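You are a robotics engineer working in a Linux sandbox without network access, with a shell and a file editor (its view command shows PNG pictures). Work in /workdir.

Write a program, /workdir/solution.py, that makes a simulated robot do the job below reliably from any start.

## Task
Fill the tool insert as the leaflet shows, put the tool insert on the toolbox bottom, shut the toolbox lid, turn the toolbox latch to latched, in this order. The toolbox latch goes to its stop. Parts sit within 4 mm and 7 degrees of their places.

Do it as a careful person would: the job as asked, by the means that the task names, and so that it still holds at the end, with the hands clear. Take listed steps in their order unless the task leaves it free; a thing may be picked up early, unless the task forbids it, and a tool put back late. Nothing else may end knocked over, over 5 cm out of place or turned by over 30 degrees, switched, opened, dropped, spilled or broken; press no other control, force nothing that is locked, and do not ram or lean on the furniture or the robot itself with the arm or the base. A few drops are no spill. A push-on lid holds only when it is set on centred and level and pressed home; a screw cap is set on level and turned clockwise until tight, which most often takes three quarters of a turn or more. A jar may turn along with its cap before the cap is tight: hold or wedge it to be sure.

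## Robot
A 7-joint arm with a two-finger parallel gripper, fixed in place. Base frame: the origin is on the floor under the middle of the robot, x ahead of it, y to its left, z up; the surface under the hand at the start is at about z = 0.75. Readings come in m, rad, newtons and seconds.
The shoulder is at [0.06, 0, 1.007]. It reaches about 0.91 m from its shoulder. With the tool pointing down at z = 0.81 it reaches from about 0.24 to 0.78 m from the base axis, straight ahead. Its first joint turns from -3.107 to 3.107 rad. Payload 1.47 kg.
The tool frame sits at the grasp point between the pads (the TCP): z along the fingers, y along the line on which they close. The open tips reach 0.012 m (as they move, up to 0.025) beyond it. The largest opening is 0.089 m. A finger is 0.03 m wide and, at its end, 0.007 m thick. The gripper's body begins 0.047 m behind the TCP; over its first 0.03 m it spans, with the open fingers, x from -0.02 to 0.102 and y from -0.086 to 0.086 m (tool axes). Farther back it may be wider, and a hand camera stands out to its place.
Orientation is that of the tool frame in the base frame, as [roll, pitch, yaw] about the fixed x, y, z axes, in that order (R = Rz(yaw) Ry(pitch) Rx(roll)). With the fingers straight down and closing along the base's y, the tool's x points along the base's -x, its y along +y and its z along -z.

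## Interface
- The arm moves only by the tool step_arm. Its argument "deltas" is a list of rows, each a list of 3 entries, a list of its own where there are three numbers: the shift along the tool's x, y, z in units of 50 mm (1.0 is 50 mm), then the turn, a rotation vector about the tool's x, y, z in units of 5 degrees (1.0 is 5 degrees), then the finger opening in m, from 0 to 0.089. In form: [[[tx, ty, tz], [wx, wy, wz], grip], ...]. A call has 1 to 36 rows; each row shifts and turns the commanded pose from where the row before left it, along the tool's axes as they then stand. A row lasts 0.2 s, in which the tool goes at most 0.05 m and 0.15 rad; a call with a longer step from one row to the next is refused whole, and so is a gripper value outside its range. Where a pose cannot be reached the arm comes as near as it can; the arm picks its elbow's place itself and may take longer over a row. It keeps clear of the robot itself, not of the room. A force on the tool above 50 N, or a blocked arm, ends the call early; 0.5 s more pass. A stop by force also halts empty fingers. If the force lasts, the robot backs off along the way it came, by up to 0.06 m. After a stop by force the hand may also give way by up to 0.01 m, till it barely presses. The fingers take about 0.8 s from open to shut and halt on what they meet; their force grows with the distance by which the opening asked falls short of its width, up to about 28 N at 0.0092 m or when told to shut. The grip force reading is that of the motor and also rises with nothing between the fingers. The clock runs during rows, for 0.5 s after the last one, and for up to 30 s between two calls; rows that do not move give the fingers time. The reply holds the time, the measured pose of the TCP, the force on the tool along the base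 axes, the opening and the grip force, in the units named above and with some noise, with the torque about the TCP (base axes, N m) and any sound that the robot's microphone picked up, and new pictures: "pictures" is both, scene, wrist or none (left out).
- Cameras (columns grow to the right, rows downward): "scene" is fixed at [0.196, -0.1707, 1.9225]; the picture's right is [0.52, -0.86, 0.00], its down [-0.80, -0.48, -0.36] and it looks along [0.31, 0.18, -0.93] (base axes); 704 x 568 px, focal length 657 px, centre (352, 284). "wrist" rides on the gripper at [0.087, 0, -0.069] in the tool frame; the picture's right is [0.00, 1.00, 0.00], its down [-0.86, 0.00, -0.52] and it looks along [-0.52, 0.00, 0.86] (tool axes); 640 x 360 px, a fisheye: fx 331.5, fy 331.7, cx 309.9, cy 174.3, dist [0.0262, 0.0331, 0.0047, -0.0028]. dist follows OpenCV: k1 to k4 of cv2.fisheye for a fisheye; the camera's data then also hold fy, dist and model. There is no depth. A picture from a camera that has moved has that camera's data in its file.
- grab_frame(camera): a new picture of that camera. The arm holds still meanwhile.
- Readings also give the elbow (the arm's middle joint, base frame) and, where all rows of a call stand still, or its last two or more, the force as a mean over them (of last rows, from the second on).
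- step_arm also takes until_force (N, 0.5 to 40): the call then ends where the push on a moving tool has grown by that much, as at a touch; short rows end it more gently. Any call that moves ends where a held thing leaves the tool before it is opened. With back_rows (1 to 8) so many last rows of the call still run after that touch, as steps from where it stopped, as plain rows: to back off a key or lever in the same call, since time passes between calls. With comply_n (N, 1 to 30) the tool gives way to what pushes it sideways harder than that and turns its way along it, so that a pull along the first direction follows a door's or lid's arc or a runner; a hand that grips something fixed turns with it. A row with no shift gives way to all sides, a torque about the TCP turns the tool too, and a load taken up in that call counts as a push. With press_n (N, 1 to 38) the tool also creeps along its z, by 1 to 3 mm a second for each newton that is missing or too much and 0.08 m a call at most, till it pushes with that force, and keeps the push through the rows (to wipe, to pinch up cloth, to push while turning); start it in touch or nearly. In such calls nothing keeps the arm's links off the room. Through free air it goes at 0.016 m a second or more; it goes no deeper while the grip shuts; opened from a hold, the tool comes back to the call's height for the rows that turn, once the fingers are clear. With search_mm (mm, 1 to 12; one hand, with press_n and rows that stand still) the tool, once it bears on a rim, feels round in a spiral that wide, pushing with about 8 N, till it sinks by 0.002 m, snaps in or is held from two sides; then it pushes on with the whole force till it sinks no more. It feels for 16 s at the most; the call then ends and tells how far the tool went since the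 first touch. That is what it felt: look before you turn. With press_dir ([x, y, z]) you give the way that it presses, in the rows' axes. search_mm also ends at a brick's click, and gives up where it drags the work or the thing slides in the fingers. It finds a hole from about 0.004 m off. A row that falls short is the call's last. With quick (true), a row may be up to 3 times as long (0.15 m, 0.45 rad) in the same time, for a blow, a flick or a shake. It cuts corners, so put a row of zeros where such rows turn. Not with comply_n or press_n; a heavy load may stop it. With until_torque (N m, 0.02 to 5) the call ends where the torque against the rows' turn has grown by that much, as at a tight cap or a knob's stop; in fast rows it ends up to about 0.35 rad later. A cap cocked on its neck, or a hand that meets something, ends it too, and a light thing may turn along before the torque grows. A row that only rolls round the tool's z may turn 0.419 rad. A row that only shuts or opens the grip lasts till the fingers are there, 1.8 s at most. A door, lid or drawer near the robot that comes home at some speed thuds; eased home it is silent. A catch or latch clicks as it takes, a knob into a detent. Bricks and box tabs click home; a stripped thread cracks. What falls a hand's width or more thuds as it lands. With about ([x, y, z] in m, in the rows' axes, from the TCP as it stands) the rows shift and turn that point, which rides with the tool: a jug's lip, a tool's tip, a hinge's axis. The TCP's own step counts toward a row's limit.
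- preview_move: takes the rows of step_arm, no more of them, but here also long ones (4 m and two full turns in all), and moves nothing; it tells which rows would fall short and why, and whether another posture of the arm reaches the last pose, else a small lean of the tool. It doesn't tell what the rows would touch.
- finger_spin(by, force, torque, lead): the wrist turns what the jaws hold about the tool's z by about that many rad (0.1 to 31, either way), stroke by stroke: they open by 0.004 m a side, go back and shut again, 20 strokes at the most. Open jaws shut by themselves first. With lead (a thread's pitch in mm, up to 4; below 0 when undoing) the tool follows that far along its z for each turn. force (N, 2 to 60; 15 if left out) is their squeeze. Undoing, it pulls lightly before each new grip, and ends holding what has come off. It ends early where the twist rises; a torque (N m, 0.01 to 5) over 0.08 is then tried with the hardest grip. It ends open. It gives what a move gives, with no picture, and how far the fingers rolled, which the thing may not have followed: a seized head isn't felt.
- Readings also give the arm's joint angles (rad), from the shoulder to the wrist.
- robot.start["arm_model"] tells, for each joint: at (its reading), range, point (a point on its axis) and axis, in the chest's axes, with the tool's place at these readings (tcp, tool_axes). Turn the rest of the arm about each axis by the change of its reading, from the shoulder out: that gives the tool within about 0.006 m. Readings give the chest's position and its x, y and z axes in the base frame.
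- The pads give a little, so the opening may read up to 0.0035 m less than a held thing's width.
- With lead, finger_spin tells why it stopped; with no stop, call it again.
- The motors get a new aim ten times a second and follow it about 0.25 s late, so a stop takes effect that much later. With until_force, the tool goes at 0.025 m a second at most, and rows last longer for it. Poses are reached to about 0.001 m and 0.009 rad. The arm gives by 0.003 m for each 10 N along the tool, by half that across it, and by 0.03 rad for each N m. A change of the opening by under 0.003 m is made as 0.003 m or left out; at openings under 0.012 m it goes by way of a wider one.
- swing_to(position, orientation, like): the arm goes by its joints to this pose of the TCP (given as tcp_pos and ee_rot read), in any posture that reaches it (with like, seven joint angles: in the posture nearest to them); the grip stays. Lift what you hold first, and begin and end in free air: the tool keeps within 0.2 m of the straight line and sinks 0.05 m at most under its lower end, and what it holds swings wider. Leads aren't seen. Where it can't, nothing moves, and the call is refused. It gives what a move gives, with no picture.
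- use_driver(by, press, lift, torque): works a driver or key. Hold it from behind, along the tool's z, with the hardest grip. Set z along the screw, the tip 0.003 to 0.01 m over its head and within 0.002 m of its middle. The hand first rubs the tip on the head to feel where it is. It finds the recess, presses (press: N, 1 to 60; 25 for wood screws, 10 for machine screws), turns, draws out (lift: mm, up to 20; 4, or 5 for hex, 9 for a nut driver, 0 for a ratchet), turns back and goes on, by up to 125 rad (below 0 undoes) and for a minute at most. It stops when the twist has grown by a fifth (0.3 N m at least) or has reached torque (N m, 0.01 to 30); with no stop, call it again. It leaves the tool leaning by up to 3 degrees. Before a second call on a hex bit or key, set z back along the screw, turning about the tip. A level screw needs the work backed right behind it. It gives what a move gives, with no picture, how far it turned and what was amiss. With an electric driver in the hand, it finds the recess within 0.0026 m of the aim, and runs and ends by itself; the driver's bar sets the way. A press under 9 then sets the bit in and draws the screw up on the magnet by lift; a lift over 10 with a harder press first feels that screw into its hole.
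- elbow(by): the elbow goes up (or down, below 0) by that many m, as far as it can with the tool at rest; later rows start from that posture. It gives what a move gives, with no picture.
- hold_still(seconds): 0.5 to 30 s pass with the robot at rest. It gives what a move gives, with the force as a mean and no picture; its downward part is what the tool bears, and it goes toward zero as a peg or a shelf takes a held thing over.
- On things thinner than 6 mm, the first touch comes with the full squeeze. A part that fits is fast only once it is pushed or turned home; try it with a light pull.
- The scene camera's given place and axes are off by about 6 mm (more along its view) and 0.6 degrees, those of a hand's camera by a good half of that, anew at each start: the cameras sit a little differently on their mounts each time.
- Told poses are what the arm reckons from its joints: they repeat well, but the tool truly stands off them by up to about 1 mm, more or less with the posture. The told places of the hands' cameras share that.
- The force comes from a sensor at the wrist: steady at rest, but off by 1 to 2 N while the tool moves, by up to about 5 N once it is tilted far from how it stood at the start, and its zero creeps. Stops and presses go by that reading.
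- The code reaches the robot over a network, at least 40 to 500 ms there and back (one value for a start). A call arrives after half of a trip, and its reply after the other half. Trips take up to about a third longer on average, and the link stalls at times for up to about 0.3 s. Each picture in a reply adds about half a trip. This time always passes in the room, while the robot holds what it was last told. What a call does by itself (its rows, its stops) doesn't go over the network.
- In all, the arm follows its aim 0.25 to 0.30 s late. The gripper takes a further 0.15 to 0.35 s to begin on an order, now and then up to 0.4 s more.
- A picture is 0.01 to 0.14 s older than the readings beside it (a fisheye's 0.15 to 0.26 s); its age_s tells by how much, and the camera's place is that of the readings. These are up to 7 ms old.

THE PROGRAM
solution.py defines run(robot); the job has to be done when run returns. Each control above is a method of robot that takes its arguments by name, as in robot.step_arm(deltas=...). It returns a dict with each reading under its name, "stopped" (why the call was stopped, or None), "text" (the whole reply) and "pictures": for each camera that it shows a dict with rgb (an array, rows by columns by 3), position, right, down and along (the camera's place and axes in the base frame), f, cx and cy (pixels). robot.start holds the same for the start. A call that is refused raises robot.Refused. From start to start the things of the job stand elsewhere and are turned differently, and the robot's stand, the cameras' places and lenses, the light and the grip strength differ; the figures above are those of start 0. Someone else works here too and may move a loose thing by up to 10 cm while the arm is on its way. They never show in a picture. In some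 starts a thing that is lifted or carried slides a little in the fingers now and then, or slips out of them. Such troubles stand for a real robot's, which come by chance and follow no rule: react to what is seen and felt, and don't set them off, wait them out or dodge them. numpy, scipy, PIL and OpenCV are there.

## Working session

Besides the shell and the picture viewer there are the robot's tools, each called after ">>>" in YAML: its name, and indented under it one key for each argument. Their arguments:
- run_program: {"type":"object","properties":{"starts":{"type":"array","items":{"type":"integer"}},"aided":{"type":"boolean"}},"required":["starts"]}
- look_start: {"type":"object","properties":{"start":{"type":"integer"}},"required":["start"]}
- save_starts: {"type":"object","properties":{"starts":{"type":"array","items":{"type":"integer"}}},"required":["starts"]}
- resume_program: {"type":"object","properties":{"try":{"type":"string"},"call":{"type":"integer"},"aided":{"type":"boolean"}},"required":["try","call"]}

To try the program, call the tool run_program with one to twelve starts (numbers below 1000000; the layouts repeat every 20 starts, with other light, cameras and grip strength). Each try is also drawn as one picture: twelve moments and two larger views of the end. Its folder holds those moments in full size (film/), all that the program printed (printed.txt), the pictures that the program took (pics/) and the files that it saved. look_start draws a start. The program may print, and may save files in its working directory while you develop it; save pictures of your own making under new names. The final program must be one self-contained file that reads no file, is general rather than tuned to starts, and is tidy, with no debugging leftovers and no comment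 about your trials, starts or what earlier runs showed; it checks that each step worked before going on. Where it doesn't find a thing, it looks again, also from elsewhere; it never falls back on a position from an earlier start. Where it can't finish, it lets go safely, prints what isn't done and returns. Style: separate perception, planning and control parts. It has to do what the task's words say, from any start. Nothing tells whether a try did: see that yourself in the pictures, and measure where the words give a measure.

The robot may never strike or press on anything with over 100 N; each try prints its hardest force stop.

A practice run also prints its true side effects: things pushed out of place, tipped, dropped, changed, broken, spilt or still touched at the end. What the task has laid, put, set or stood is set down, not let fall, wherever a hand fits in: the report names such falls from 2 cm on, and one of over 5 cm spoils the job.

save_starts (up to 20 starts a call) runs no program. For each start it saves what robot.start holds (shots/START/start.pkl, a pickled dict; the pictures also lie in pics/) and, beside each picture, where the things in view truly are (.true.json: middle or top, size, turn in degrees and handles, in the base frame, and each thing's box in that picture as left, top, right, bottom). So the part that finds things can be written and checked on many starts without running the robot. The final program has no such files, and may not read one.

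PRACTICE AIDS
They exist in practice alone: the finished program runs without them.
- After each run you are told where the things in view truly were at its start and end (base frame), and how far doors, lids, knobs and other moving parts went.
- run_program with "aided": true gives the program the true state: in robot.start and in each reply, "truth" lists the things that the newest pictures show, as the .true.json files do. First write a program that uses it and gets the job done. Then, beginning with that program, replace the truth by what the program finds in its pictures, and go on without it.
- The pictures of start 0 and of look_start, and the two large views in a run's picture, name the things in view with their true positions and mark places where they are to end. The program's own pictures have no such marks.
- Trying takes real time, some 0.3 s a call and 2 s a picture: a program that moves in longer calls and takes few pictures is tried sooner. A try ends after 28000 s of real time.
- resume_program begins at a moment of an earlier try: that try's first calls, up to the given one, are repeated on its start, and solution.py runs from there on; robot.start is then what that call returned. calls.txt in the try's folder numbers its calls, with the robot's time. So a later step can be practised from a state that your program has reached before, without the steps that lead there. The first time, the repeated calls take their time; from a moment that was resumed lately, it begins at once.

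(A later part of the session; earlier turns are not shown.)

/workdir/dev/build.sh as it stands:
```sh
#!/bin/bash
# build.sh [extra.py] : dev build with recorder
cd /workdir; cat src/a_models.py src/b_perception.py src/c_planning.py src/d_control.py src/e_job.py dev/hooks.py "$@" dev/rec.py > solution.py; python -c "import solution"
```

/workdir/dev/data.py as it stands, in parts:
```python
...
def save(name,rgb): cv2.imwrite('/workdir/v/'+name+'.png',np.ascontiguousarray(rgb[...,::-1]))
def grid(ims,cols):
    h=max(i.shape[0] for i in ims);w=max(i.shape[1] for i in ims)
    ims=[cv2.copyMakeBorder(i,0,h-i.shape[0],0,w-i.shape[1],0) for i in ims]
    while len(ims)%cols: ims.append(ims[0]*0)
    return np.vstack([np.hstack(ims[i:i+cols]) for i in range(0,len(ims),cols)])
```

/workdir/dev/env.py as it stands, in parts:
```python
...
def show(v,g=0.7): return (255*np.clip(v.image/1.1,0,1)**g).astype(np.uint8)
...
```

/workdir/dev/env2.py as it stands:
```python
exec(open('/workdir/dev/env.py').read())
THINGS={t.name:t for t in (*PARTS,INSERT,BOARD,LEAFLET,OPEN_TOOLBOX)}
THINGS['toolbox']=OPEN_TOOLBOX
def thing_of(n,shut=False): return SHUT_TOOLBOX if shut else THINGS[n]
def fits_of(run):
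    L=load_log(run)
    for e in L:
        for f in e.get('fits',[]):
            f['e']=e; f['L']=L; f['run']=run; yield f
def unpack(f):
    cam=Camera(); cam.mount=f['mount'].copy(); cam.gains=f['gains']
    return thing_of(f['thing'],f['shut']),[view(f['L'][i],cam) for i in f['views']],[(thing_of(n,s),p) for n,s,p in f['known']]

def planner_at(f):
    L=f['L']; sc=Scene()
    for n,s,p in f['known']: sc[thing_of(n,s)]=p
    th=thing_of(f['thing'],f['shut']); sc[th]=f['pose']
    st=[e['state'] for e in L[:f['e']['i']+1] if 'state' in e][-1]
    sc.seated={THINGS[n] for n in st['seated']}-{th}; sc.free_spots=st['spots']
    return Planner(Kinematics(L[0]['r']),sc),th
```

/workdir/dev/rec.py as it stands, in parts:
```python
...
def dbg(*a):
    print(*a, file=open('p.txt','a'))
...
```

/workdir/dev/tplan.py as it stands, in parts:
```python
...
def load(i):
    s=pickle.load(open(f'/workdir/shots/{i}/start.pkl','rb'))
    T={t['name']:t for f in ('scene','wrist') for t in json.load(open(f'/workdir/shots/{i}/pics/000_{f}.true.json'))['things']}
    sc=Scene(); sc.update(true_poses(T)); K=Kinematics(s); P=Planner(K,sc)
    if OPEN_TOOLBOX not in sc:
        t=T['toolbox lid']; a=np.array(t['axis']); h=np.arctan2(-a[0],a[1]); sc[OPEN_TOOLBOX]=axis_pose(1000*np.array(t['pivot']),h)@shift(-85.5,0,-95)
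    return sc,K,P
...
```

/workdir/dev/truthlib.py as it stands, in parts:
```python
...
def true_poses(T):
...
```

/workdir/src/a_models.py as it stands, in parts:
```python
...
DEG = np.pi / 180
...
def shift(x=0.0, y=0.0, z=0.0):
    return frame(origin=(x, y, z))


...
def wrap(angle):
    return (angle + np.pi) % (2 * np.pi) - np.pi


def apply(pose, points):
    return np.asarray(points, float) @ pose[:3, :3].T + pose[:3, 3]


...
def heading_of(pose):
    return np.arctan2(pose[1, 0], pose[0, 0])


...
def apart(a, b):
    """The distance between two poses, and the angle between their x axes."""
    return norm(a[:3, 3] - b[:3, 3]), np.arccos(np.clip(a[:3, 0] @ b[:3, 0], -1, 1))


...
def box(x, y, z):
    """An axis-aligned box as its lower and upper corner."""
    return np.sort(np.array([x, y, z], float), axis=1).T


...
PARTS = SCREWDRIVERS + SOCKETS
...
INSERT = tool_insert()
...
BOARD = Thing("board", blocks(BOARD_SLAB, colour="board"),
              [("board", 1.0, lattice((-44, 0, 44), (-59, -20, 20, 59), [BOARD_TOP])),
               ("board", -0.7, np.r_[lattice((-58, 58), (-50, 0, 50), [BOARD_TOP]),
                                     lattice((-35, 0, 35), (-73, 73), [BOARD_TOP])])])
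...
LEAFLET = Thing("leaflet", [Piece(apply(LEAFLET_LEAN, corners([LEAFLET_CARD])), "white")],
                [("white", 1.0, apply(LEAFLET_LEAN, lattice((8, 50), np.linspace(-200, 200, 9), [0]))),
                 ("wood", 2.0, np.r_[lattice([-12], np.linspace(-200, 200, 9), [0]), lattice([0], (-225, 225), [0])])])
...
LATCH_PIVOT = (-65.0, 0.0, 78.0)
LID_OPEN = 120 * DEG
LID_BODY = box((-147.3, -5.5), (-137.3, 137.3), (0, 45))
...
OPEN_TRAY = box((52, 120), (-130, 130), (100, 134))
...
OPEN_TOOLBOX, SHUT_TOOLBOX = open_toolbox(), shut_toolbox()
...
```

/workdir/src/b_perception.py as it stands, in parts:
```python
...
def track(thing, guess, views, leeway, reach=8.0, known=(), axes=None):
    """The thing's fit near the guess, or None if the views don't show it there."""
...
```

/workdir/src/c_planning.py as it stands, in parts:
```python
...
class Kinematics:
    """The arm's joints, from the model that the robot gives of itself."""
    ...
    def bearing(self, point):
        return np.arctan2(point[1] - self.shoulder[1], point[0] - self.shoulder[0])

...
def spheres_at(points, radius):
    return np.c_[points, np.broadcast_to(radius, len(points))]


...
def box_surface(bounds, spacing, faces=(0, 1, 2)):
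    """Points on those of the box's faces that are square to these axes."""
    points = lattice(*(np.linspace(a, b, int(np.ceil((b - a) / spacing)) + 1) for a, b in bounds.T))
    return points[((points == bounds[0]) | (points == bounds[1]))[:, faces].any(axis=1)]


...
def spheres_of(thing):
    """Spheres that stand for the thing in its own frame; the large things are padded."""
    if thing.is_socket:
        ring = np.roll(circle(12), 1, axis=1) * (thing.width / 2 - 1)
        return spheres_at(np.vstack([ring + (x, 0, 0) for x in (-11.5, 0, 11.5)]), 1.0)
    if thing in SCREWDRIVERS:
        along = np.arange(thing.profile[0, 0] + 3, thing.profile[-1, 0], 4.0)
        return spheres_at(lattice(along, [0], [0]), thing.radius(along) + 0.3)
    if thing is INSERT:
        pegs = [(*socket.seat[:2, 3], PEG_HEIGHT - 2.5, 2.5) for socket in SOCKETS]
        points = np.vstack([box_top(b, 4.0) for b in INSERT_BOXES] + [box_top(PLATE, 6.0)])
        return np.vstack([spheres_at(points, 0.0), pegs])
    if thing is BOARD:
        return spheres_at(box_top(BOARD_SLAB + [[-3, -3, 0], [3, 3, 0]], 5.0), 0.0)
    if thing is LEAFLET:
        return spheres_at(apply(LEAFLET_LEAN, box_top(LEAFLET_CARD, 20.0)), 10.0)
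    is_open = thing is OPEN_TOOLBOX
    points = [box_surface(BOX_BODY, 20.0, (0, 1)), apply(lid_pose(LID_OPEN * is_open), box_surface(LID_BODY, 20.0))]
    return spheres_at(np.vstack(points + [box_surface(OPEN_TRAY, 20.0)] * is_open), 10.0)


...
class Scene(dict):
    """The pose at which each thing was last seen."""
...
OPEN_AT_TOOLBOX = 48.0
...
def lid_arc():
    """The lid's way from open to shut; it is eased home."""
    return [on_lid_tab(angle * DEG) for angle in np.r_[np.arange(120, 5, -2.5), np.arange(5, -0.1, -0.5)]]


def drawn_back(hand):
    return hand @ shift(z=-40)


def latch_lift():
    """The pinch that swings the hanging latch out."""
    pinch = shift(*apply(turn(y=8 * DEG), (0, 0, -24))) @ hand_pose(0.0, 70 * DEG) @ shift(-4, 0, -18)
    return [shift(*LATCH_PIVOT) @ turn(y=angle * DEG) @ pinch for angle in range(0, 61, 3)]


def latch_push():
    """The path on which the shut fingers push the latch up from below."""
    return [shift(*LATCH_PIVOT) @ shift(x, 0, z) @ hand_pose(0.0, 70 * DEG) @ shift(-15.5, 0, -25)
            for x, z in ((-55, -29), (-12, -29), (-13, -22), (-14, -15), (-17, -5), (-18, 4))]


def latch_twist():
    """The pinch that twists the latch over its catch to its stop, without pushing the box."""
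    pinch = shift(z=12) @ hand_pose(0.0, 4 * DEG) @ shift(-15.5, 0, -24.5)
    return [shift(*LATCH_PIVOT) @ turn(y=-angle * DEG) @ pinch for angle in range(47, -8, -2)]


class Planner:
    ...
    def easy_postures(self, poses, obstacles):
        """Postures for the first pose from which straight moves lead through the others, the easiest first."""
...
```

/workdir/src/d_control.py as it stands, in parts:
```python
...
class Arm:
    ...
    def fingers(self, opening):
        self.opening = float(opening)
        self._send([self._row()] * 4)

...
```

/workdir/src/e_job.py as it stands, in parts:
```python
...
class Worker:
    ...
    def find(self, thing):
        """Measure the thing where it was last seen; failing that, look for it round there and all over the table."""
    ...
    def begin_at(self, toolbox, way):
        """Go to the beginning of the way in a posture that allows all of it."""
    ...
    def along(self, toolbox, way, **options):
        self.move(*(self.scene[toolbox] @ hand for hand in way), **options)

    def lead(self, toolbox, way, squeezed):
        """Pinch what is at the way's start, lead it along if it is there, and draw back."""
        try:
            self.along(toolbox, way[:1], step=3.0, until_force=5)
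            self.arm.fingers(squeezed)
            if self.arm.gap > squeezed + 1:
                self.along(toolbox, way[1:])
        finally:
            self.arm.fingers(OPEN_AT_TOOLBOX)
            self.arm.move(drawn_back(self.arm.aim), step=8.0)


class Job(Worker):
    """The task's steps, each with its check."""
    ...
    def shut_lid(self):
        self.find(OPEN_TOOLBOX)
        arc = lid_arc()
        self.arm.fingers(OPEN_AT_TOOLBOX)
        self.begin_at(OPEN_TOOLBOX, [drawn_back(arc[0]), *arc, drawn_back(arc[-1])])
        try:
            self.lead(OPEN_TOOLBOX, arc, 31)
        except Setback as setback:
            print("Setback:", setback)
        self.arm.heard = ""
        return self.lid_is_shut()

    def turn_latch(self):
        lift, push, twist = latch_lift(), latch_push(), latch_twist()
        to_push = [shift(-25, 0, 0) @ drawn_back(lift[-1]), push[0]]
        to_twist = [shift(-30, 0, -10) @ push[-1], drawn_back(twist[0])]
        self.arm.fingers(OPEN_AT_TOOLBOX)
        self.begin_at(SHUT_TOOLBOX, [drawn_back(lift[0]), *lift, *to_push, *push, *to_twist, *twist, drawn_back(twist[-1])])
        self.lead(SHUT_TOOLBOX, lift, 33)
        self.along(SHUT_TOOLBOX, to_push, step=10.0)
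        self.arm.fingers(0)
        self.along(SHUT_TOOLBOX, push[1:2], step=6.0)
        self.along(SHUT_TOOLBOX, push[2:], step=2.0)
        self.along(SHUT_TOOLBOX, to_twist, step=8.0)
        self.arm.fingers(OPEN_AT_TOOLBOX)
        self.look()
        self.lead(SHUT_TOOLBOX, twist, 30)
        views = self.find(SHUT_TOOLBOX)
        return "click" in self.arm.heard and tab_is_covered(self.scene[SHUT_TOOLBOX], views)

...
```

```bash
cd /workdir; cat > dev/resume.py <<'E'

# ---- dev resume
def run(robot):
    import glob, pickle
    s=robot.start; hit=None
    for f in sorted(glob.glob('/workdir/runs/0*/log.pkl'))[::-1]:
        L=pickle.load(open(f,'rb'))
        if L[0]['r']['t']>1: continue
        near=[e for e in L if 'state' in e and 't' in e['r'] and norm(np.array(e['r']['tcp_pos'])-s['tcp_pos'])<0.002 and norm(np.array(e['r']['joint angles'])-s['joint angles'])<0.03]
        if near: hit=min(near,key=lambda e:abs(e['r']['t']-s['t'])); break
    st=hit['state']; dbg('resume',f,st['step'],hit['r']['t'],s['t'])
    robot.start.update({k:L[0]['r'][k] for k in ('arm_model','chest axes','chest position')})
    job=Job(robot); T={t.name:t for t in (*PARTS,INSERT,BOARD,LEAFLET,OPEN_TOOLBOX)}; T['toolbox']=OPEN_TOOLBOX
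    job.camera.mount,job.camera.gains=st['mount'],st['gains']
    for n,shut,p in st['known']: job.scene[SHUT_TOOLBOX if shut else T[n]]=p
    job.scene.seated={T[n] for n in st['seated']}; job.scene.free_spots=st['spots']; job.arm.opening=st['opening']
    order=['take_stock','fill_insert','stow_insert','shut_lid','turn_latch']
    for n in order[:order.index(st['step'].replace('seat','fill_insert'))]: setattr(job,n,lambda:True)
    job.run()
E
dev/build.sh dev/resume.py
```

```text
(no output)
```

>>> resume_program:
  try: "016_start43"
  call: 319
  aided: true

```text
start 43: the program ran to its end; ended at 984 s after 29 calls; force stops 0; side effects: none; picture: runs/017_start43/film.png
truly, at the start (base frame, m): tool insert middle [0.483, 0.042, 0.782], turned -57.0 degrees; big cross-head screwdriver middle [0.461, -0.176, 0.76], turned -68.0 degrees; mains tester screwdriver middle [0.545, -0.186, 0.756], turned -84.0 degrees; slim flat screwdriver middle [0.45, -0.411, 0.755], turned 95.0 degrees; slim cross-head screwdriver middle [0.611, -0.429, 0.755], turned 17.0 degrees; red wrench socket middle [0.698, 0.005, 0.771], turned -90.0 degrees; yellow wrench socket middle [0.642, 0.051, 0.771], turned -90.0 degrees; green wrench socket middle [0.667, -0.004, 0.771], turned -146.0 degrees; white wrench socket middle [0.655, -0.042, 0.771], turned -169.0 degrees; purple wrench socket middle [0.693, 0.036, 0.771], turned -134.0 degrees; pink wrench socket middle [0.627, 0.012, 0.771], turned -157.0 degrees; toolbox bottom top [0.551, 0.337, 0.754], turned -74.0 degrees; toolbox lid middle [0.691, 0.377, 0.897], turned to 120.0 degrees (shut 0.0, open 120.0); toolbox latch middle [0.487, 0.319, 0.81], turned to 160.0 degrees (shut 0.0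, open 160.0); left tray link middle [0.566, 0.477, 0.851], turned to 120.0 degrees (shut 0.0, open 120.0); toolbox tray middle [0.64, 0.367, 0.866], turned to 120.0 degrees (shut 0.0, open 120.0)
truly, at the end (base frame, m): toolbox lid middle [0.564, 0.34, 0.871], turned to -0.0 degrees (shut 0.0, open 120.0); toolbox latch middle [0.49, 0.318, 0.81], turned to 160.0 degrees (shut 0.0, open 160.0); toolbox handle middle [0.592, 0.347, 0.88], turned to -0.0 degrees (shut 0.0, open 90.0); toolbox middle [0.561, 0.339, 0.797], turned -74.0 degrees
truly, parts that move: toolbox lid turns from 0 (shut) to 120 (open) degrees: 120 at the start, -0 to 120 on the way, -0 at the end; toolbox latch turns from 0 (shut) to 160 (open) degrees: 160 at the start, 160 to 160 on the way, 160 at the end; left tray link turns from 0 (shut) to 120 (open) degrees: 120 at the start, 120 to 120 on the way, 120 at the end; toolbox tray turns from 0 (shut) to 120 (open) degrees: 120 at the start, -0 to 120 on the way, -0 at the end; right tray link turns from 0 (shut) to 120 (open) degrees: 120 at the start, -0 to 120 on the way, -0 at the end; tester flag label turns from 0 (shut) to 170 (open) degrees: 4 at the start, -7.5 to 4.1 on the way, -7.2 at the end; toolbox handle turns from 0 (shut) to 90 (open) degrees: -0 at the start, -0 to -0 on the way, -0 at the end
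Setback: the arm has no posture for this move
Setback: the arm has no posture for this move
Setback: the arm has no posture for this move
Not done: latching the toolbox (the arm has no posture for this move).
```

```bash
cd /workdir; cut -c1-260 runs/017_start43/p.txt | sed -e 's/ F \[[^]]*\]//'
```

```text
   #0 start 0  t 910.6 [534.3, 385.9, 970.6] g 16.1 0.1 q [0.51, 0.5, 0.24, 1.37, -0.12, 1.28, -2.66] PIC  
resume /workdir/runs/016_start43/log.pkl shut_lid 910.6 910.6
== shut_lid  @0 
== find open toolbox @0 
   #1 swing 0  t 915.8 [557.7, 338.5, 1050.9] g 16.1 0.1 q [0.7, 0.07, -0.06, 1.92, -0.29, 0.67, 0.55]   
   #2 step_ 3  t 917.3 [558.1, 338.3, 1051.0] g 16.1 0.0 q [0.7, 0.07, -0.06, 1.92, -0.29, 0.67, 0.55] PIC  
   #3 swing 0  t 920.4 [464.2, 312.2, 998.2] g 16.1 0.0 q [0.73, -0.22, 0.0, 2.48, -2.01, 0.46, 2.26]   
   #4 step_ 3  t 921.8 [464.6, 312.1, 998.2] g 16.1 0.0 q [0.73, -0.22, 0.0, 2.48, -2.01, 0.46, 2.26] PIC  
  fit locate open toolb ok [71 85] c0.66 s1.0 [ 0.4  0.5 -0.  -0.  -0.   0.2]
   #5 step_ 4  t 924.1 [464.5, 312.0, 997.9] g 48.0 0.1 q [0.73, -0.22, 0.0, 2.48, -2.01, 0.46, 2.26]   
   #6 swing 0  t 927.7 [676.8, 372.0, 1025.0] g 48.0 0.1 q [1.07, 0.46, -0.58, 1.7, -0.01, 0.3, 0.37]   
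   preview every row is in reach
   #8 step_ 3  t 929.4 [676.4, 372.0, 1024.8] g 48.0 0.1 q [1.07, 0.46, -0.58, 1.7, -0.01, 0.3, 0.37] PIC  
  fit keep_up open toolb ok [91] c0.94 s0.0 [-0.4 -0.8  0.   0.  -0.   0.2]
== lead open toolbox   @8 
   #9 step_ 14 {'until_force': 5} t 933.2 [703.0, 379.7, 997.2] g 48.0 0.0 q [0.96, 0.57, -0.5, 1.6, 0.04, 0.28, 0.32]   
   #10 step_ 4  t 935.5 [703.1, 379.6, 996.7] g 34.1 16.4 q [0.96, 0.57, -0.5, 1.6, 0.04, 0.28, 0.32]   
   #11 step_ 36  t 943.5 [490.8, 318.5, 936.1] g 34.1 17.0 q [1.86, 1.06, -0.96, 2.53, 0.7, -1.06, 0.68]   
   #12 step_ 20  t 948.3 [471.9, 313.2, 866.4] g 34.1 16.6 q [1.85, 1.08, -0.85, 2.56, 0.68, -1.02, 0.73]   
   #13 step_ 4  t 950.3 [472.3, 313.4, 866.2] g 47.5 0.0 q [1.84, 1.08, -0.85, 2.56, 0.68, -1.01, 0.73]   
   #14 step_ 5  t 952.1 [434.2, 302.5, 873.5] g 47.5 0.1 q [1.95, 1.01, -0.82, 2.67, 0.77, -1.03, 0.7]   
   #15 swing 0  t 954.4 [434.2, 301.9, 1020.1] g 47.5 0.1 q [1.87, 0.19, -0.77, 2.68, 0.91, -1.09, -0.17]   
   #16 swing 0  t 957.4 [436.9, 302.3, 1020.0] g 47.5 0.1 q [0.66, -0.35, 0.04, 2.52, -0.87, 0.37, 1.16]   
   #17 swing 0  t 958.5 [436.6, 302.2, 1011.9] g 47.5 0.1 q [0.65, -0.34, 0.06, 2.52, -0.9, 0.35, 1.19]   
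   #18 step_ 3  t 959.9 [436.7, 302.3, 1012.2] g 47.5 0.1 q [0.65, -0.34, 0.06, 2.52, -0.9, 0.35, 1.19] PIC  
   #19 swing 0  t 962.6 [369.1, 283.4, 950.5] g 47.5 0.1 q [1.04, -0.38, -0.0, 2.86, -2.1, 0.88, 2.56]   
   #20 step_ 3  t 964.0 [369.3, 283.4, 949.5] g 47.5 0.1 q [1.04, -0.38, -0.0, 2.86, -2.1, 0.88, 2.56] PIC  
  fit locate shut toolb ok [96 98] c0.81 s0.3 [ 2.2 -0.3  0.  -0.   0.  -0.4]
== turn_latch  @20 
   #21 step_ 4  t 965.9 [369.3, 283.4, 949.5] g 47.5 0.2 q [1.04, -0.38, -0.0, 2.86, -2.1, 0.88, 2.56]   
!! SETBACK the arm has no posture for this move @21
== back_off  @21 
   #22 step_ 4  t 968.0 [369.3, 283.4, 949.4] g 55.7 0.1 q [1.04, -0.38, -0.0, 2.86, -2.1, 0.88, 2.56]   
   #23 step_ 8 {'until_force': 10} t 970.5 [332.2, 273.1, 960.0] g 55.7 0.1 q [1.09, -0.54, 0.07, 2.95, -1.93, 0.89, 2.45]   
== turn_latch  @23 
   #24 step_ 4  t 972.5 [332.1, 273.1, 960.2] g 47.5 0.1 q [1.09, -0.54, 0.07, 2.95, -1.92, 0.89, 2.45]   
!! SETBACK the arm has no posture for this move @24
== back_off  @24 
   #25 step_ 4  t 974.6 [332.1, 273.1, 960.2] g 55.7 0.0 q [1.09, -0.54, 0.07, 2.95, -1.92, 0.89, 2.45]   
   #26 step_ 8 {'until_force': 10} t 977.0 [294.9, 261.9, 970.5] g 55.7 0.1 q [1.17, -0.72, 0.16, 3.04, -1.7, 0.91, 2.31]   
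== turn_latch  @26 
   #27 step_ 4  t 979.0 [294.8, 261.8, 970.4] g 47.5 0.0 q [1.17, -0.72, 0.16, 3.04, -1.7, 0.91, 2.31]   
!! SETBACK the arm has no posture for this move @27
== back_off  @27 
   #28 step_ 4  t 981.0 [294.8, 261.8, 970.4] g 55.7 0.1 q [1.17, -0.72, 0.16, 3.04, -1.7, 0.91, 2.31]   
   #29 step_ 8 {'until_force': 10} t 983.4 [257.8, 251.2, 980.8] g 55.7 0.1 q [1.3, -0.9, 0.26, 3.1, -1.41, 0.99, 2.16]   
real s 116
```

```bash
cd /workdir; cat dev/truthlib.py | head -40; ls shots | tr '\n' ' '; ls shots/0 shots/0/pics 2>/dev/null; grep -l easy_postures dev/*.py
```

```text
NAMES={p:(p.name.replace(' socket',' wrench socket') if p.is_socket else p.name.replace('mains tester','mains tester screwdriver')) for p in PARTS}
def true_part(p,t):
    c=1000*np.array(t['centre'])
    if p.is_socket:
        if t['tilt']<30: return axis_pose(c,0,np.pi/2)
        return axis_pose(c,(t['yaw']+90)*DEG,0)
    return axis_pose(c,t['yaw']*DEG,-t['tilt']*DEG)
def true_poses(T):
    D={}
    if 'tool insert' in T:
        t=T['tool insert']; D[INSERT]=axis_pose((1000*t['centre'][0],1000*t['centre'][1],753.5),t['yaw']*DEG)
    if 'toolbox bottom' in T:
        t=T['toolbox bottom']; D[OPEN_TOOLBOX]=axis_pose((1000*t['top'][0],1000*t['top'][1],750),(t['yaw']+90)*DEG)
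    for p,n in NAMES.items():
        if n in T: D[p]=true_part(p,T[n])
    return D
0 1 10 11 12 13 14 15 16 17 18 19 2 3 4 5 6 7 8 9 shots/0:
pics
start.pkl

shots/0/pics:
000_scene.json
000_scene.png
000_scene.true.json
000_wrist.json
000_wrist.png
000_wrist.true.json
```

```bash
cd /workdir; cat > dev/la1.py <<'E'
exec(open('/workdir/dev/env2.py').read())
import json,pickle
def layout(n):
    T={}
    for c in ('scene','wrist'):
        d=json.load(open(f'/workdir/shots/{n}/pics/000_{c}.true.json')); d=d if isinstance(d,list) else d.get('things',d)
        for t in d: T[t['name']]=t
    st=pickle.load(open(f'/workdir/shots/{n}/start.pkl','rb'))
    return Kinematics(st),true_poses(T),T
if __name__=='__main__':
  for n in range(20):
    K,D,T=layout(n)
    if OPEN_TOOLBOX not in D: print(n,'no box',[k for k in T if 'box' in k]); continue
    B=D[OPEN_TOOLBOX]; sc=Scene(); sc[SHUT_TOOLBOX]=B; P=Planner(K,sc); O=np.array([[0,0,0,1.]])
    lift, push, twist = latch_lift(), latch_push(), latch_twist()
    to_push = [shift(-25, 0, 0) @ drawn_back(lift[-1]), push[0]]
    to_twist = [shift(-30, 0, -10) @ push[-1], drawn_back(twist[0])]
    W=dict(lid=[drawn_back(lid_arc()[0]),*lid_arc(),drawn_back(lid_arc()[-1])],all=[drawn_back(lift[0]), *lift, *to_push, *push, *to_twist, *twist, drawn_back(twist[-1])],lift=[drawn_back(lift[0]), *lift,drawn_back(lift[-1])],push=[push[0],*push,to_twist[0]],twist=[drawn_back(twist[0]),*twist,drawn_back(twist[-1])])
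    piv=apply(B,LATCH_PIVOT)
    print(n,'r %.0f bear %.0f rel %.0f'%(norm((piv-K.shoulder)[:2]),K.bearing(piv)/DEG,wrap(heading_of(B)-K.bearing(piv))/DEG),{k:len(P.easy_postures([B@h for h in w],O)) for k,w in W.items()})
E
python dev/la1.py
```

```text
0 r 549 bear 40 rel -56 {'lid': 7, 'all': 7, 'lift': 7, 'push': 7, 'twist': 7}
1 r 602 bear 37 rel -26 {'lid': 6, 'all': 7, 'lift': 7, 'push': 6, 'twist': 7}
2 r 611 bear 40 rel -50 {'lid': 7, 'all': 7, 'lift': 7, 'push': 7, 'twist': 7}
3 r 534 bear 37 rel -21 {'lid': 6, 'all': 0, 'lift': 4, 'push': 3, 'twist': 5}
4 r 635 bear -10 rel -36 {'lid': 7, 'all': 7, 'lift': 7, 'push': 7, 'twist': 7}
5 r 530 bear 34 rel -40 {'lid': 7, 'all': 7, 'lift': 7, 'push': 7, 'twist': 7}
6 r 540 bear 34 rel -7 {'lid': 3, 'all': 0, 'lift': 3, 'push': 3, 'twist': 5}
7 r 593 bear 32 rel -49 {'lid': 7, 'all': 7, 'lift': 7, 'push': 7, 'twist': 7}
8 r 530 bear 36 rel -14 {'lid': 7, 'all': 0, 'lift': 3, 'push': 3, 'twist': 5}
9 r 578 bear 27 rel -55 {'lid': 7, 'all': 7, 'lift': 7, 'push': 7, 'twist': 7}
10 r 589 bear 31 rel -40 {'lid': 7, 'all': 7, 'lift': 7, 'push': 7, 'twist': 7}
11 r 627 bear 46 rel -70 {'lid': 7, 'all': 7, 'lift': 7, 'push': 7, 'twist': 7}
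12 r 631 bear 35 rel -54 {'lid': 7, 'all': 7, 'lift': 7, 'push': 7, 'twist': 7}
13 no box ['toolbox lid', 'toolbox latch', 'toolbox', 'toolbox tray']
14 r 651 bear 38 rel -45 {'lid': 7, 'all': 7, 'lift': 7, 'push': 7, 'twist': 7}
15 r 565 bear 34 rel -19 {'lid': 7, 'all': 4, 'lift': 5, 'push': 4, 'twist': 5}
16 r 598 bear 35 rel -31 {'lid': 7, 'all': 7, 'lift': 7, 'push': 7, 'twist': 7}
17 r 564 bear 34 rel -13 {'lid': 7, 'all': 0, 'lift': 4, 'push': 3, 'twist': 3}
18 r 554 bear 30 rel -13 {'lid': 7, 'all': 0, 'lift': 4, 'push': 3, 'twist': 4}
19 r 573 bear 29 rel -38 {'lid': 7, 'all': 7, 'lift': 7, 'push': 7, 'twist': 7}
```

```bash
cd /workdir; python - <<'E'
def sub(f,a,b):
    s=open('src/'+f).read(); assert s.count(a)==1,(f,a,s.count(a)); open('src/'+f,'w').write(s.replace(a,b))
sub('e_job.py','''        """Pinch what is at the way's start, lead it along if it is there, and draw back."""
        try:
''','''        """Pinch what is at the way's start, lead it along if it is there, and draw back."""
        self.arm.fingers(OPEN_AT_TOOLBOX)
        self.begin_at(toolbox, [drawn_back(way[0]), *way, drawn_back(way[-1])])
        try:
''')
sub('e_job.py','''        arc = lid_arc()
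        self.arm.fingers(OPEN_AT_TOOLBOX)
        self.begin_at(OPEN_TOOLBOX, [drawn_back(arc[0]), *arc, drawn_back(arc[-1])])
        try:
            self.lead(OPEN_TOOLBOX, arc, 31)
''','''        try:
            self.lead(OPEN_TOOLBOX, lid_arc(), 31)
''')
s=open('src/e_job.py').read()
a=s.index('    def turn_latch'); b=s.index('        views = self.find(SHUT_TOOLBOX)')
s=s[:a]+'''    def push_latch_up(self):
        way = latch_push()
        self.arm.fingers(0)
        self.begin_at(SHUT_TOOLBOX, way)
        self.along(SHUT_TOOLBOX, way[1:2], step=6.0, until_force=8)
        self.along(SHUT_TOOLBOX, way[2:-1], step=2.0)
        self.along(SHUT_TOOLBOX, way[-1:], step=8.0)

    def turn_latch(self):
        self.lead(SHUT_TOOLBOX, latch_lift(), 33)
        self.push_latch_up()
        self.lead(SHUT_TOOLBOX, latch_twist(), 30)
'''+s[b:]
open('src/e_job.py','w').write(s)
sub('c_planning.py','''(-17, -5), (-18, 4))]''','''(-17, -5), (-18, 4), (-55, -6))]''')
sub('c_planning.py','''box_surface(LID_BODY, 20.0))]
    return spheres_at(np.vstack(points + [box_surface(OPEN_TRAY, 20.0)] * is_open), 10.0)''','''box_surface(LID_BODY, 20.0)),
              box_surface(OPEN_TRAY if is_open else LATCH_SWEEP, 20.0)]
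    return spheres_at(np.vstack(points), 10.0)''')
sub('a_models.py','''LID_OPEN = 120''','''LATCH_SWEEP = box((-95, -62), (-14, 14), (50, 105))
LID_OPEN = 120''')
E
dev/build.sh dev/resume.py
```

```text
(no output)
```

>>> resume_program:
  try: "016_start43"
  call: 319
  aided: true

```text
start 43: the program ran to its end; ended at 1035 s after 52 calls; force stops 0; side effects: none; picture: runs/018_start43/film.png
truly, at the start (base frame, m): tool insert middle [0.483, 0.042, 0.782], turned -57.0 degrees; big cross-head screwdriver middle [0.461, -0.176, 0.76], turned -68.0 degrees; mains tester screwdriver middle [0.545, -0.186, 0.756], turned -84.0 degrees; slim flat screwdriver middle [0.45, -0.411, 0.755], turned 95.0 degrees; slim cross-head screwdriver middle [0.611, -0.429, 0.755], turned 17.0 degrees; red wrench socket middle [0.698, 0.005, 0.771], turned -90.0 degrees; yellow wrench socket middle [0.642, 0.051, 0.771], turned -90.0 degrees; green wrench socket middle [0.667, -0.004, 0.771], turned -146.0 degrees; white wrench socket middle [0.655, -0.042, 0.771], turned -169.0 degrees; purple wrench socket middle [0.693, 0.036, 0.771], turned -134.0 degrees; pink wrench socket middle [0.627, 0.012, 0.771], turned -157.0 degrees; toolbox bottom top [0.551, 0.337, 0.754], turned -74.0 degrees; toolbox lid middle [0.691, 0.377, 0.897], turned to 120.0 degrees (shut 0.0, open 120.0); toolbox latch middle [0.487, 0.319, 0.81], turned to 160.0 degrees (shut 0.0, open 160.0); left tray link middle [0.566, 0.477, 0.851], turned to 120.0 degrees (shut 0.0, open 120.0); toolbox tray middle [0.64, 0.367, 0.866], turned to 120.0 degrees (shut 0.0, open 120.0)
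truly, at the end (base frame, m): toolbox lid middle [0.568, 0.339, 0.871], turned to -0.0 degrees (shut 0.0, open 120.0); toolbox latch middle [0.49, 0.316, 0.846], turned to -0.0 degrees (shut 0.0, open 160.0); toolbox handle middle [0.596, 0.347, 0.88], turned to -0.0 degrees (shut 0.0, open 90.0); toolbox middle [0.565, 0.338, 0.797], turned -74.0 degrees
truly, parts that move: toolbox lid turns from 0 (shut) to 120 (open) degrees: 120 at the start, -0 to 120 on the way, -0 at the end; toolbox latch turns from 0 (shut) to 160 (open) degrees: 160 at the start, -0 to 160 on the way, -0 at the end; left tray link turns from 0 (shut) to 120 (open) degrees: 120 at the start, -0 to 120 on the way, -0 at the end; toolbox tray turns from 0 (shut) to 120 (open) degrees: 120 at the start, -0 to 120 on the way, -0 at the end; right tray link turns from 0 (shut) to 120 (open) degrees: 120 at the start, -0 to 120 on the way, -0 at the end; tester flag label turns from 0 (shut) to 170 (open) degrees: -7.3 at the start, -7.3 to -7.1 on the way, -7.1 at the end; toolbox handle turns from 0 (shut) to 90 (open) degrees: -0 at the start, -0 to -0 on the way, -0 at the end
Done.
```

```bash
cd /workdir; awk '/turn_latch/{f=1} f' runs/018_start43/p.txt | cut -c1-230
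```

```text
== turn_latch  @19 
== lead shut toolbox   @19 
   #20 step_ 4  t 964.3 [369.2, 282.9, 950.2] F [0.64, 1.17, 0.27] g 47.5 0.0 q [1.04, -0.38, -0.0, 2.86, -2.1, 0.88, 2.56]   
   #21 swing 0  t 966.4 [434.5, 302.3, 820.1] F [0.5, 1.1, 0.5] g 47.5 0.0 q [0.28, 0.28, 0.61, 2.63, -2.44, 1.09, 2.82]   
   preview every row is in reach
   #23 step_ 3  t 968.1 [434.4, 302.2, 820.0] F [0.52, 1.0, 0.41] g 47.5 0.1 q [0.28, 0.28, 0.6, 2.63, -2.44, 1.09, 2.82] PIC  
  fit keep_up shut toolb ok [74] c0.95 s0.0 [ 0.  -0.7 -0.  -0.   0.   0.1]
   #24 step_ 14 {'until_force': 5} t 971.9 [471.9, 311.4, 806.6] F [0.4, 1.3, 0.4] g 47.5 0.0 q [0.26, 0.4, 0.55, 2.52, -2.52, 1.09, 2.79]   
   #25 step_ 4  t 974.4 [471.8, 311.3, 806.8] F [0.0, 2.3, 0.38] g 34.8 17.1 q [0.26, 0.4, 0.55, 2.52, -2.53, 1.09, 2.79]   
   #26 step_ 20  t 979.3 [464.4, 309.2, 834.9] F [0.1, 1.2, -1.2] g 34.8 16.8 q [-0.09, 0.32, 0.77, 2.2, -0.51, 0.61, 0.76]   
   #27 step_ 4  t 981.3 [464.4, 309.2, 834.9] F [0.14, 0.94, 0.12] g 47.5 0.1 q [-0.09, 0.32, 0.77, 2.2, -0.51, 0.6, 0.77]   
   #28 step_ 5  t 983.1 [457.1, 307.3, 874.7] F [0.5, 1.0, 0.3] g 47.5 0.1 q [-0.16, 0.2, 0.85, 2.21, -0.35, 0.67, 0.65]   
   #29 step_ 4  t 985.3 [457.1, 307.5, 874.7] F [0.47, 1.01, 0.24] g 0.0 21.5 q [-0.16, 0.2, 0.85, 2.21, -0.35, 0.67, 0.65]   
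   #30 swing 0  t 988.9 [411.5, 295.2, 839.9] F [0.4, 1.1, 0.4] g 0.0 21.7 q [0.29, 0.14, 0.65, 2.7, -2.36, 1.03, 2.83]   
   #31 swing 0  t 990.1 [410.7, 294.8, 793.2] F [0.6, 1.2, 0.3] g 0.0 21.8 q [0.29, 0.37, 0.64, 2.68, -2.44, 1.23, 2.85]   
   preview every row is in reach
   #33 step_ 3  t 991.9 [411.0, 294.6, 793.1] F [0.45, 1.29, 0.29] g 0.0 22.1 q [0.29, 0.37, 0.64, 2.68, -2.44, 1.23, 2.85] PIC  
  fit keep_up shut toolb ok [68] c0.00 s0.0 [ 0.6 -1.7  0.  -0.   0.   0.9]
   #34 step_ 8 {'until_force': 8} t 994.7 [454.2, 303.7, 793.6] F [0.4, 1.0, 0.3] g 0.0 21.6 q [0.24, 0.42, 0.58, 2.57, -2.55, 1.16, 2.81]   
   #35 step_ 19  t 999.3 [449.0, 302.0, 826.3] F [0.4, 1.1, 0.4] g 0.0 21.8 q [0.22, 0.28, 0.62, 2.61, -2.49, 1.05, 2.81]   
   #36 step_ 5  t 1001.1 [413.4, 291.7, 816.4] F [0.5, 1.4, 0.4] g 0.0 21.9 q [0.26, 0.25, 0.66, 2.7, -2.44, 1.12, 2.85]   
== lead shut toolbox   @36 
   #37 step_ 4  t 1003.5 [413.1, 291.3, 816.3] F [0.48, 1.2, 0.38] g 47.5 0.1 q [0.26, 0.25, 0.66, 2.7, -2.44, 1.12, 2.85]   
   #38 swing 0  t 1005.1 [413.0, 291.7, 870.6] F [0.8, 1.2, 0.4] g 47.5 0.0 q [0.23, -0.01, 0.69, 2.71, -2.36, 0.88, 2.82]   
   #39 swing 0  t 1006.9 [427.4, 295.8, 869.9] F [0.5, 1.2, 0.4] g 47.5 0.1 q [0.6, -0.03, 0.13, 2.54, -2.13, 0.39, 2.44]   
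   #40 swing 0  t 1007.9 [427.7, 295.9, 865.0] F [0.5, 1.0, 0.7] g 47.5 0.1 q [0.6, -0.01, 0.13, 2.53, -2.15, 0.4, 2.47]   
   preview every row is in reach
   #42 step_ 3  t 1009.6 [427.6, 295.6, 864.5] F [0.49, 1.15, 0.49] g 47.5 0.0 q [0.6, -0.01, 0.13, 2.54, -2.15, 0.4, 2.47] PIC  
  fit keep_up shut toolb ok [91] c0.98 s0.0 [ 0.3  0.5 -0.  -0.   0.  -0.7]
   #43 step_ 14 {'until_force': 5} t 1013.5 [457.2, 305.9, 839.5] F [0.4, 1.2, 0.5] g 47.5 0.0 q [0.69, 0.14, 0.02, 2.42, -2.24, 0.43, 2.56]   
   #44 step_ 4  t 1016.2 [456.7, 306.1, 839.5] F [0.37, 1.27, 0.53] g 34.8 16.7 q [0.69, 0.14, 0.02, 2.43, -2.24, 0.42, 2.56]   
   #45 step_ 27  t 1022.4 [480.4, 312.7, 864.9] F [-0.6, 0.9, -1.5] g 34.8 16.7 q [0.41, 0.34, 0.25, 1.91, -0.08, 0.95, 0.41]  ['heard: click'] 
   #46 step_ 4  t 1024.5 [480.9, 312.9, 865.3] F [0.16, 1.12, 0.0] g 47.5 0.1 q [0.41, 0.34, 0.25, 1.91, -0.08, 0.96, 0.41]   
   #47 step_ 5  t 1026.3 [483.0, 313.8, 905.8] F [0.3, 1.0, 0.3] g 47.5 0.0 q [0.4, 0.29, 0.25, 1.85, -0.06, 1.06, 0.4]   
== find shut toolbox @47 
   #48 swing 0  t 1027.6 [483.5, 314.4, 960.5] F [0.7, 1.0, 0.6] g 47.5 0.1 q [0.4, 0.24, 0.26, 1.76, -0.04, 1.2, 0.39]   
   #49 swing 0  t 1029.6 [439.8, 301.6, 1011.7] F [0.4, 1.2, 0.6] g 47.5 0.0 q [0.65, -0.33, 0.04, 2.52, -0.93, 0.36, 1.21]   
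   #50 step_ 3  t 1031.0 [440.3, 301.6, 1011.6] F [0.45, 1.25, 0.58] g 47.5 0.0 q [0.65, -0.33, 0.04, 2.51, -0.92, 0.36, 1.21] PIC  
   #51 swing 0  t 1033.7 [373.1, 282.8, 950.4] F [0.6, 1.2, 0.5] g 47.5 0.0 q [1.0, -0.37, 0.02, 2.85, -2.12, 0.87, 2.57]   
   #52 step_ 3  t 1035.2 [373.3, 282.6, 950.3] F [0.53, 1.21, 0.54] g 47.5 0.0 q [1.0, -0.37, 0.02, 2.85, -2.12, 0.87, 2.57] PIC  
  fit locate shut toolb ok [96 98] c0.81 s0.1 [ 2.2 -0.2  0.   0.   0.   0.1]
  tab [np.float64(0.0), np.float64(0.0)]
real s 141
```

View /workdir/runs/018_start43/film.png

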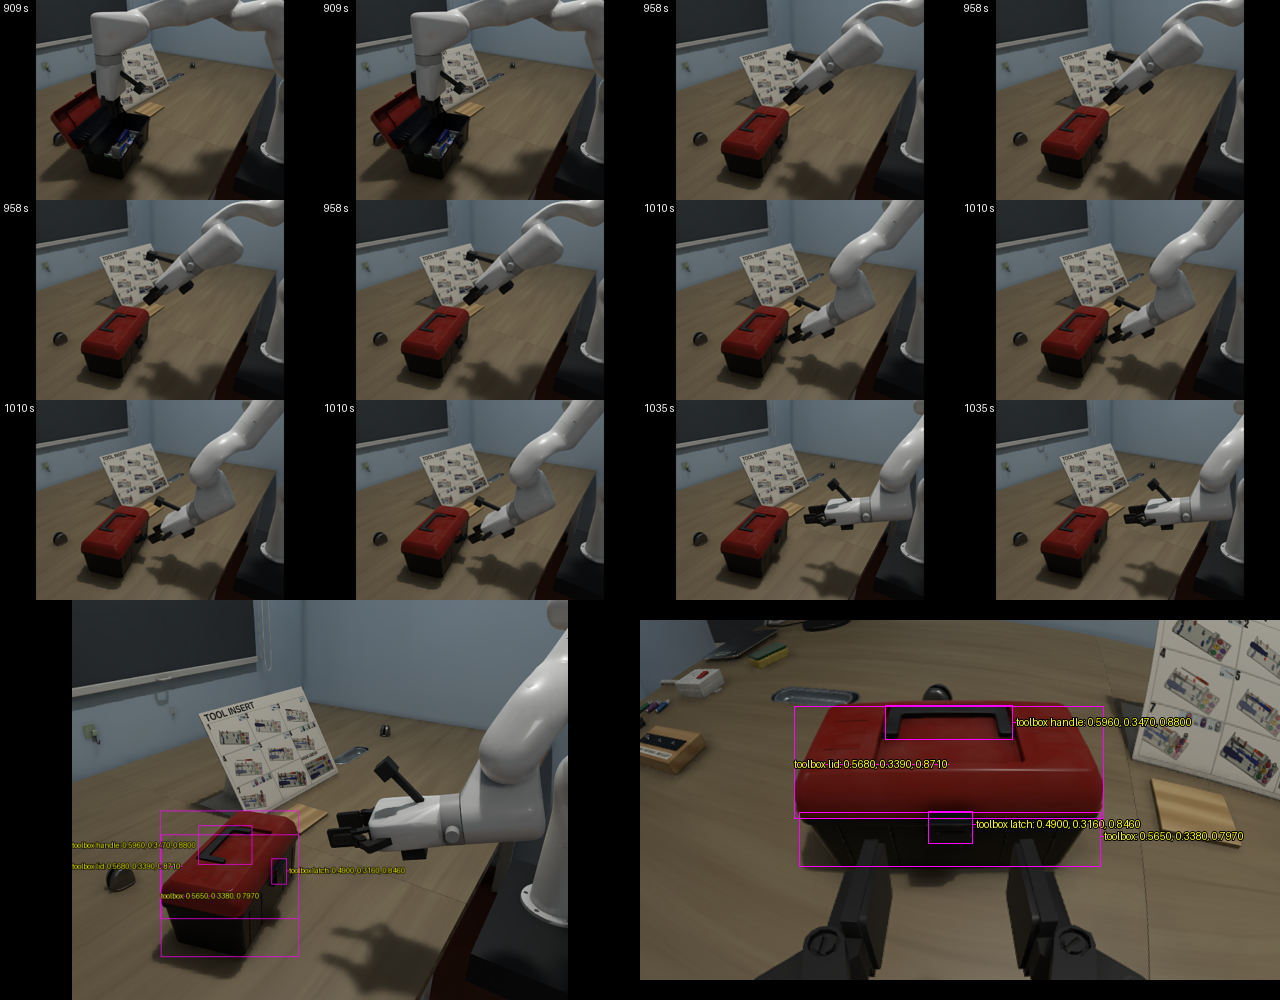

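```bash
cd /workdir; cat > dev/st1.py <<'E'
exec(open('/workdir/dev/env2.py').read())
ims=[]
for run in sys.argv[1:]:
    run=os.path.basename(run.rstrip('/'))
    F=[f for f in fits_of(run) if f['thing']=='tool insert' and f['who']=='keep_up_with']
    f=F[-1]; th,V,K=unpack(f); I=f['pose']; K=[k for k in K if k[0] not in PARTS]+[(INSERT,I)]+[(p,I@p.seat) for p in PARTS]
    T={t['name']:t for t in f['e']['r']['truth']}; out=[]
    for p in PARTS:
        g=track(p,I@p.seat,V,(3,3,1.5,0,.03,.03),6,[k for k in K if k[0] is not p])
        out.append('%s %s'%(p.name[:3],'-' if g is None else '%d/%.1f'%(100*g.support[0],apart(g.pose,I@p.seat)[0])))
    print(run[4:],f['e']['i'],np.round(f['support'],2),' '.join(out))
    ims.append(show(V[0]))
save('a',grid(ims[:6],3))
E
python dev/st1.py runs/016_*
```

```text
start42 490 [0.8] big 90/0.5 sli 77/0.6 sli 97/0.8 mai 89/1.1 gre 85/0.3 yel 71/0.6 red 70/0.2 pin 85/0.6 pur 81/0.2 whi 81/0.3
start43 319 [0.85] big 82/2.5 sli 75/1.2 sli 94/0.5 mai 87/0.7 gre 77/0.5 yel 64/0.8 red 90/0.4 pin 66/0.4 pur - whi 85/0.1
start44 470 [0.88] big 64/1.3 sli 83/1.4 sli 100/1.4 mai 90/1.6 gre 75/0.2 yel 78/0.2 red 89/0.3 pin 82/0.4 pur 83/1.0 whi 96/0.5
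start46 336 [0.82] big 70/1.6 sli 84/1.2 sli 92/0.5 mai 82/1.2 gre 66/1.1 yel 76/0.9 red 88/0.2 pin 75/0.9 pur 82/0.6 whi 96/0.4
start48 336 [0.86] big 75/1.2 sli 61/0.2 sli 94/0.7 mai 94/1.0 gre 72/0.3 yel 69/0.5 red 82/0.3 pin 83/0.6 pur 75/0.4 whi 71/0.1
start57 372 [0.85] big 71/1.9 sli 76/0.7 sli 85/0.3 mai 80/0.5 gre 73/0.2 yel 81/0.4 red 81/0.3 pin 56/1.0 pur 74/0.8 whi 83/0.2
start58 356 [0.84] big 82/1.2 sli 78/1.0 sli 100/0.7 mai 90/1.1 gre 73/0.4 yel 86/0.3 red 88/0.4 pin 71/0.5 pur 89/0.2 whi 95/0.2
start59 392 [0.83] big 87/1.5 sli 84/0.8 sli 98/0.8 mai 85/1.5 gre 74/0.7 yel 68/1.1 red 84/0.4 pin 78/0.6 pur 75/0.5 whi 88/0.5
```

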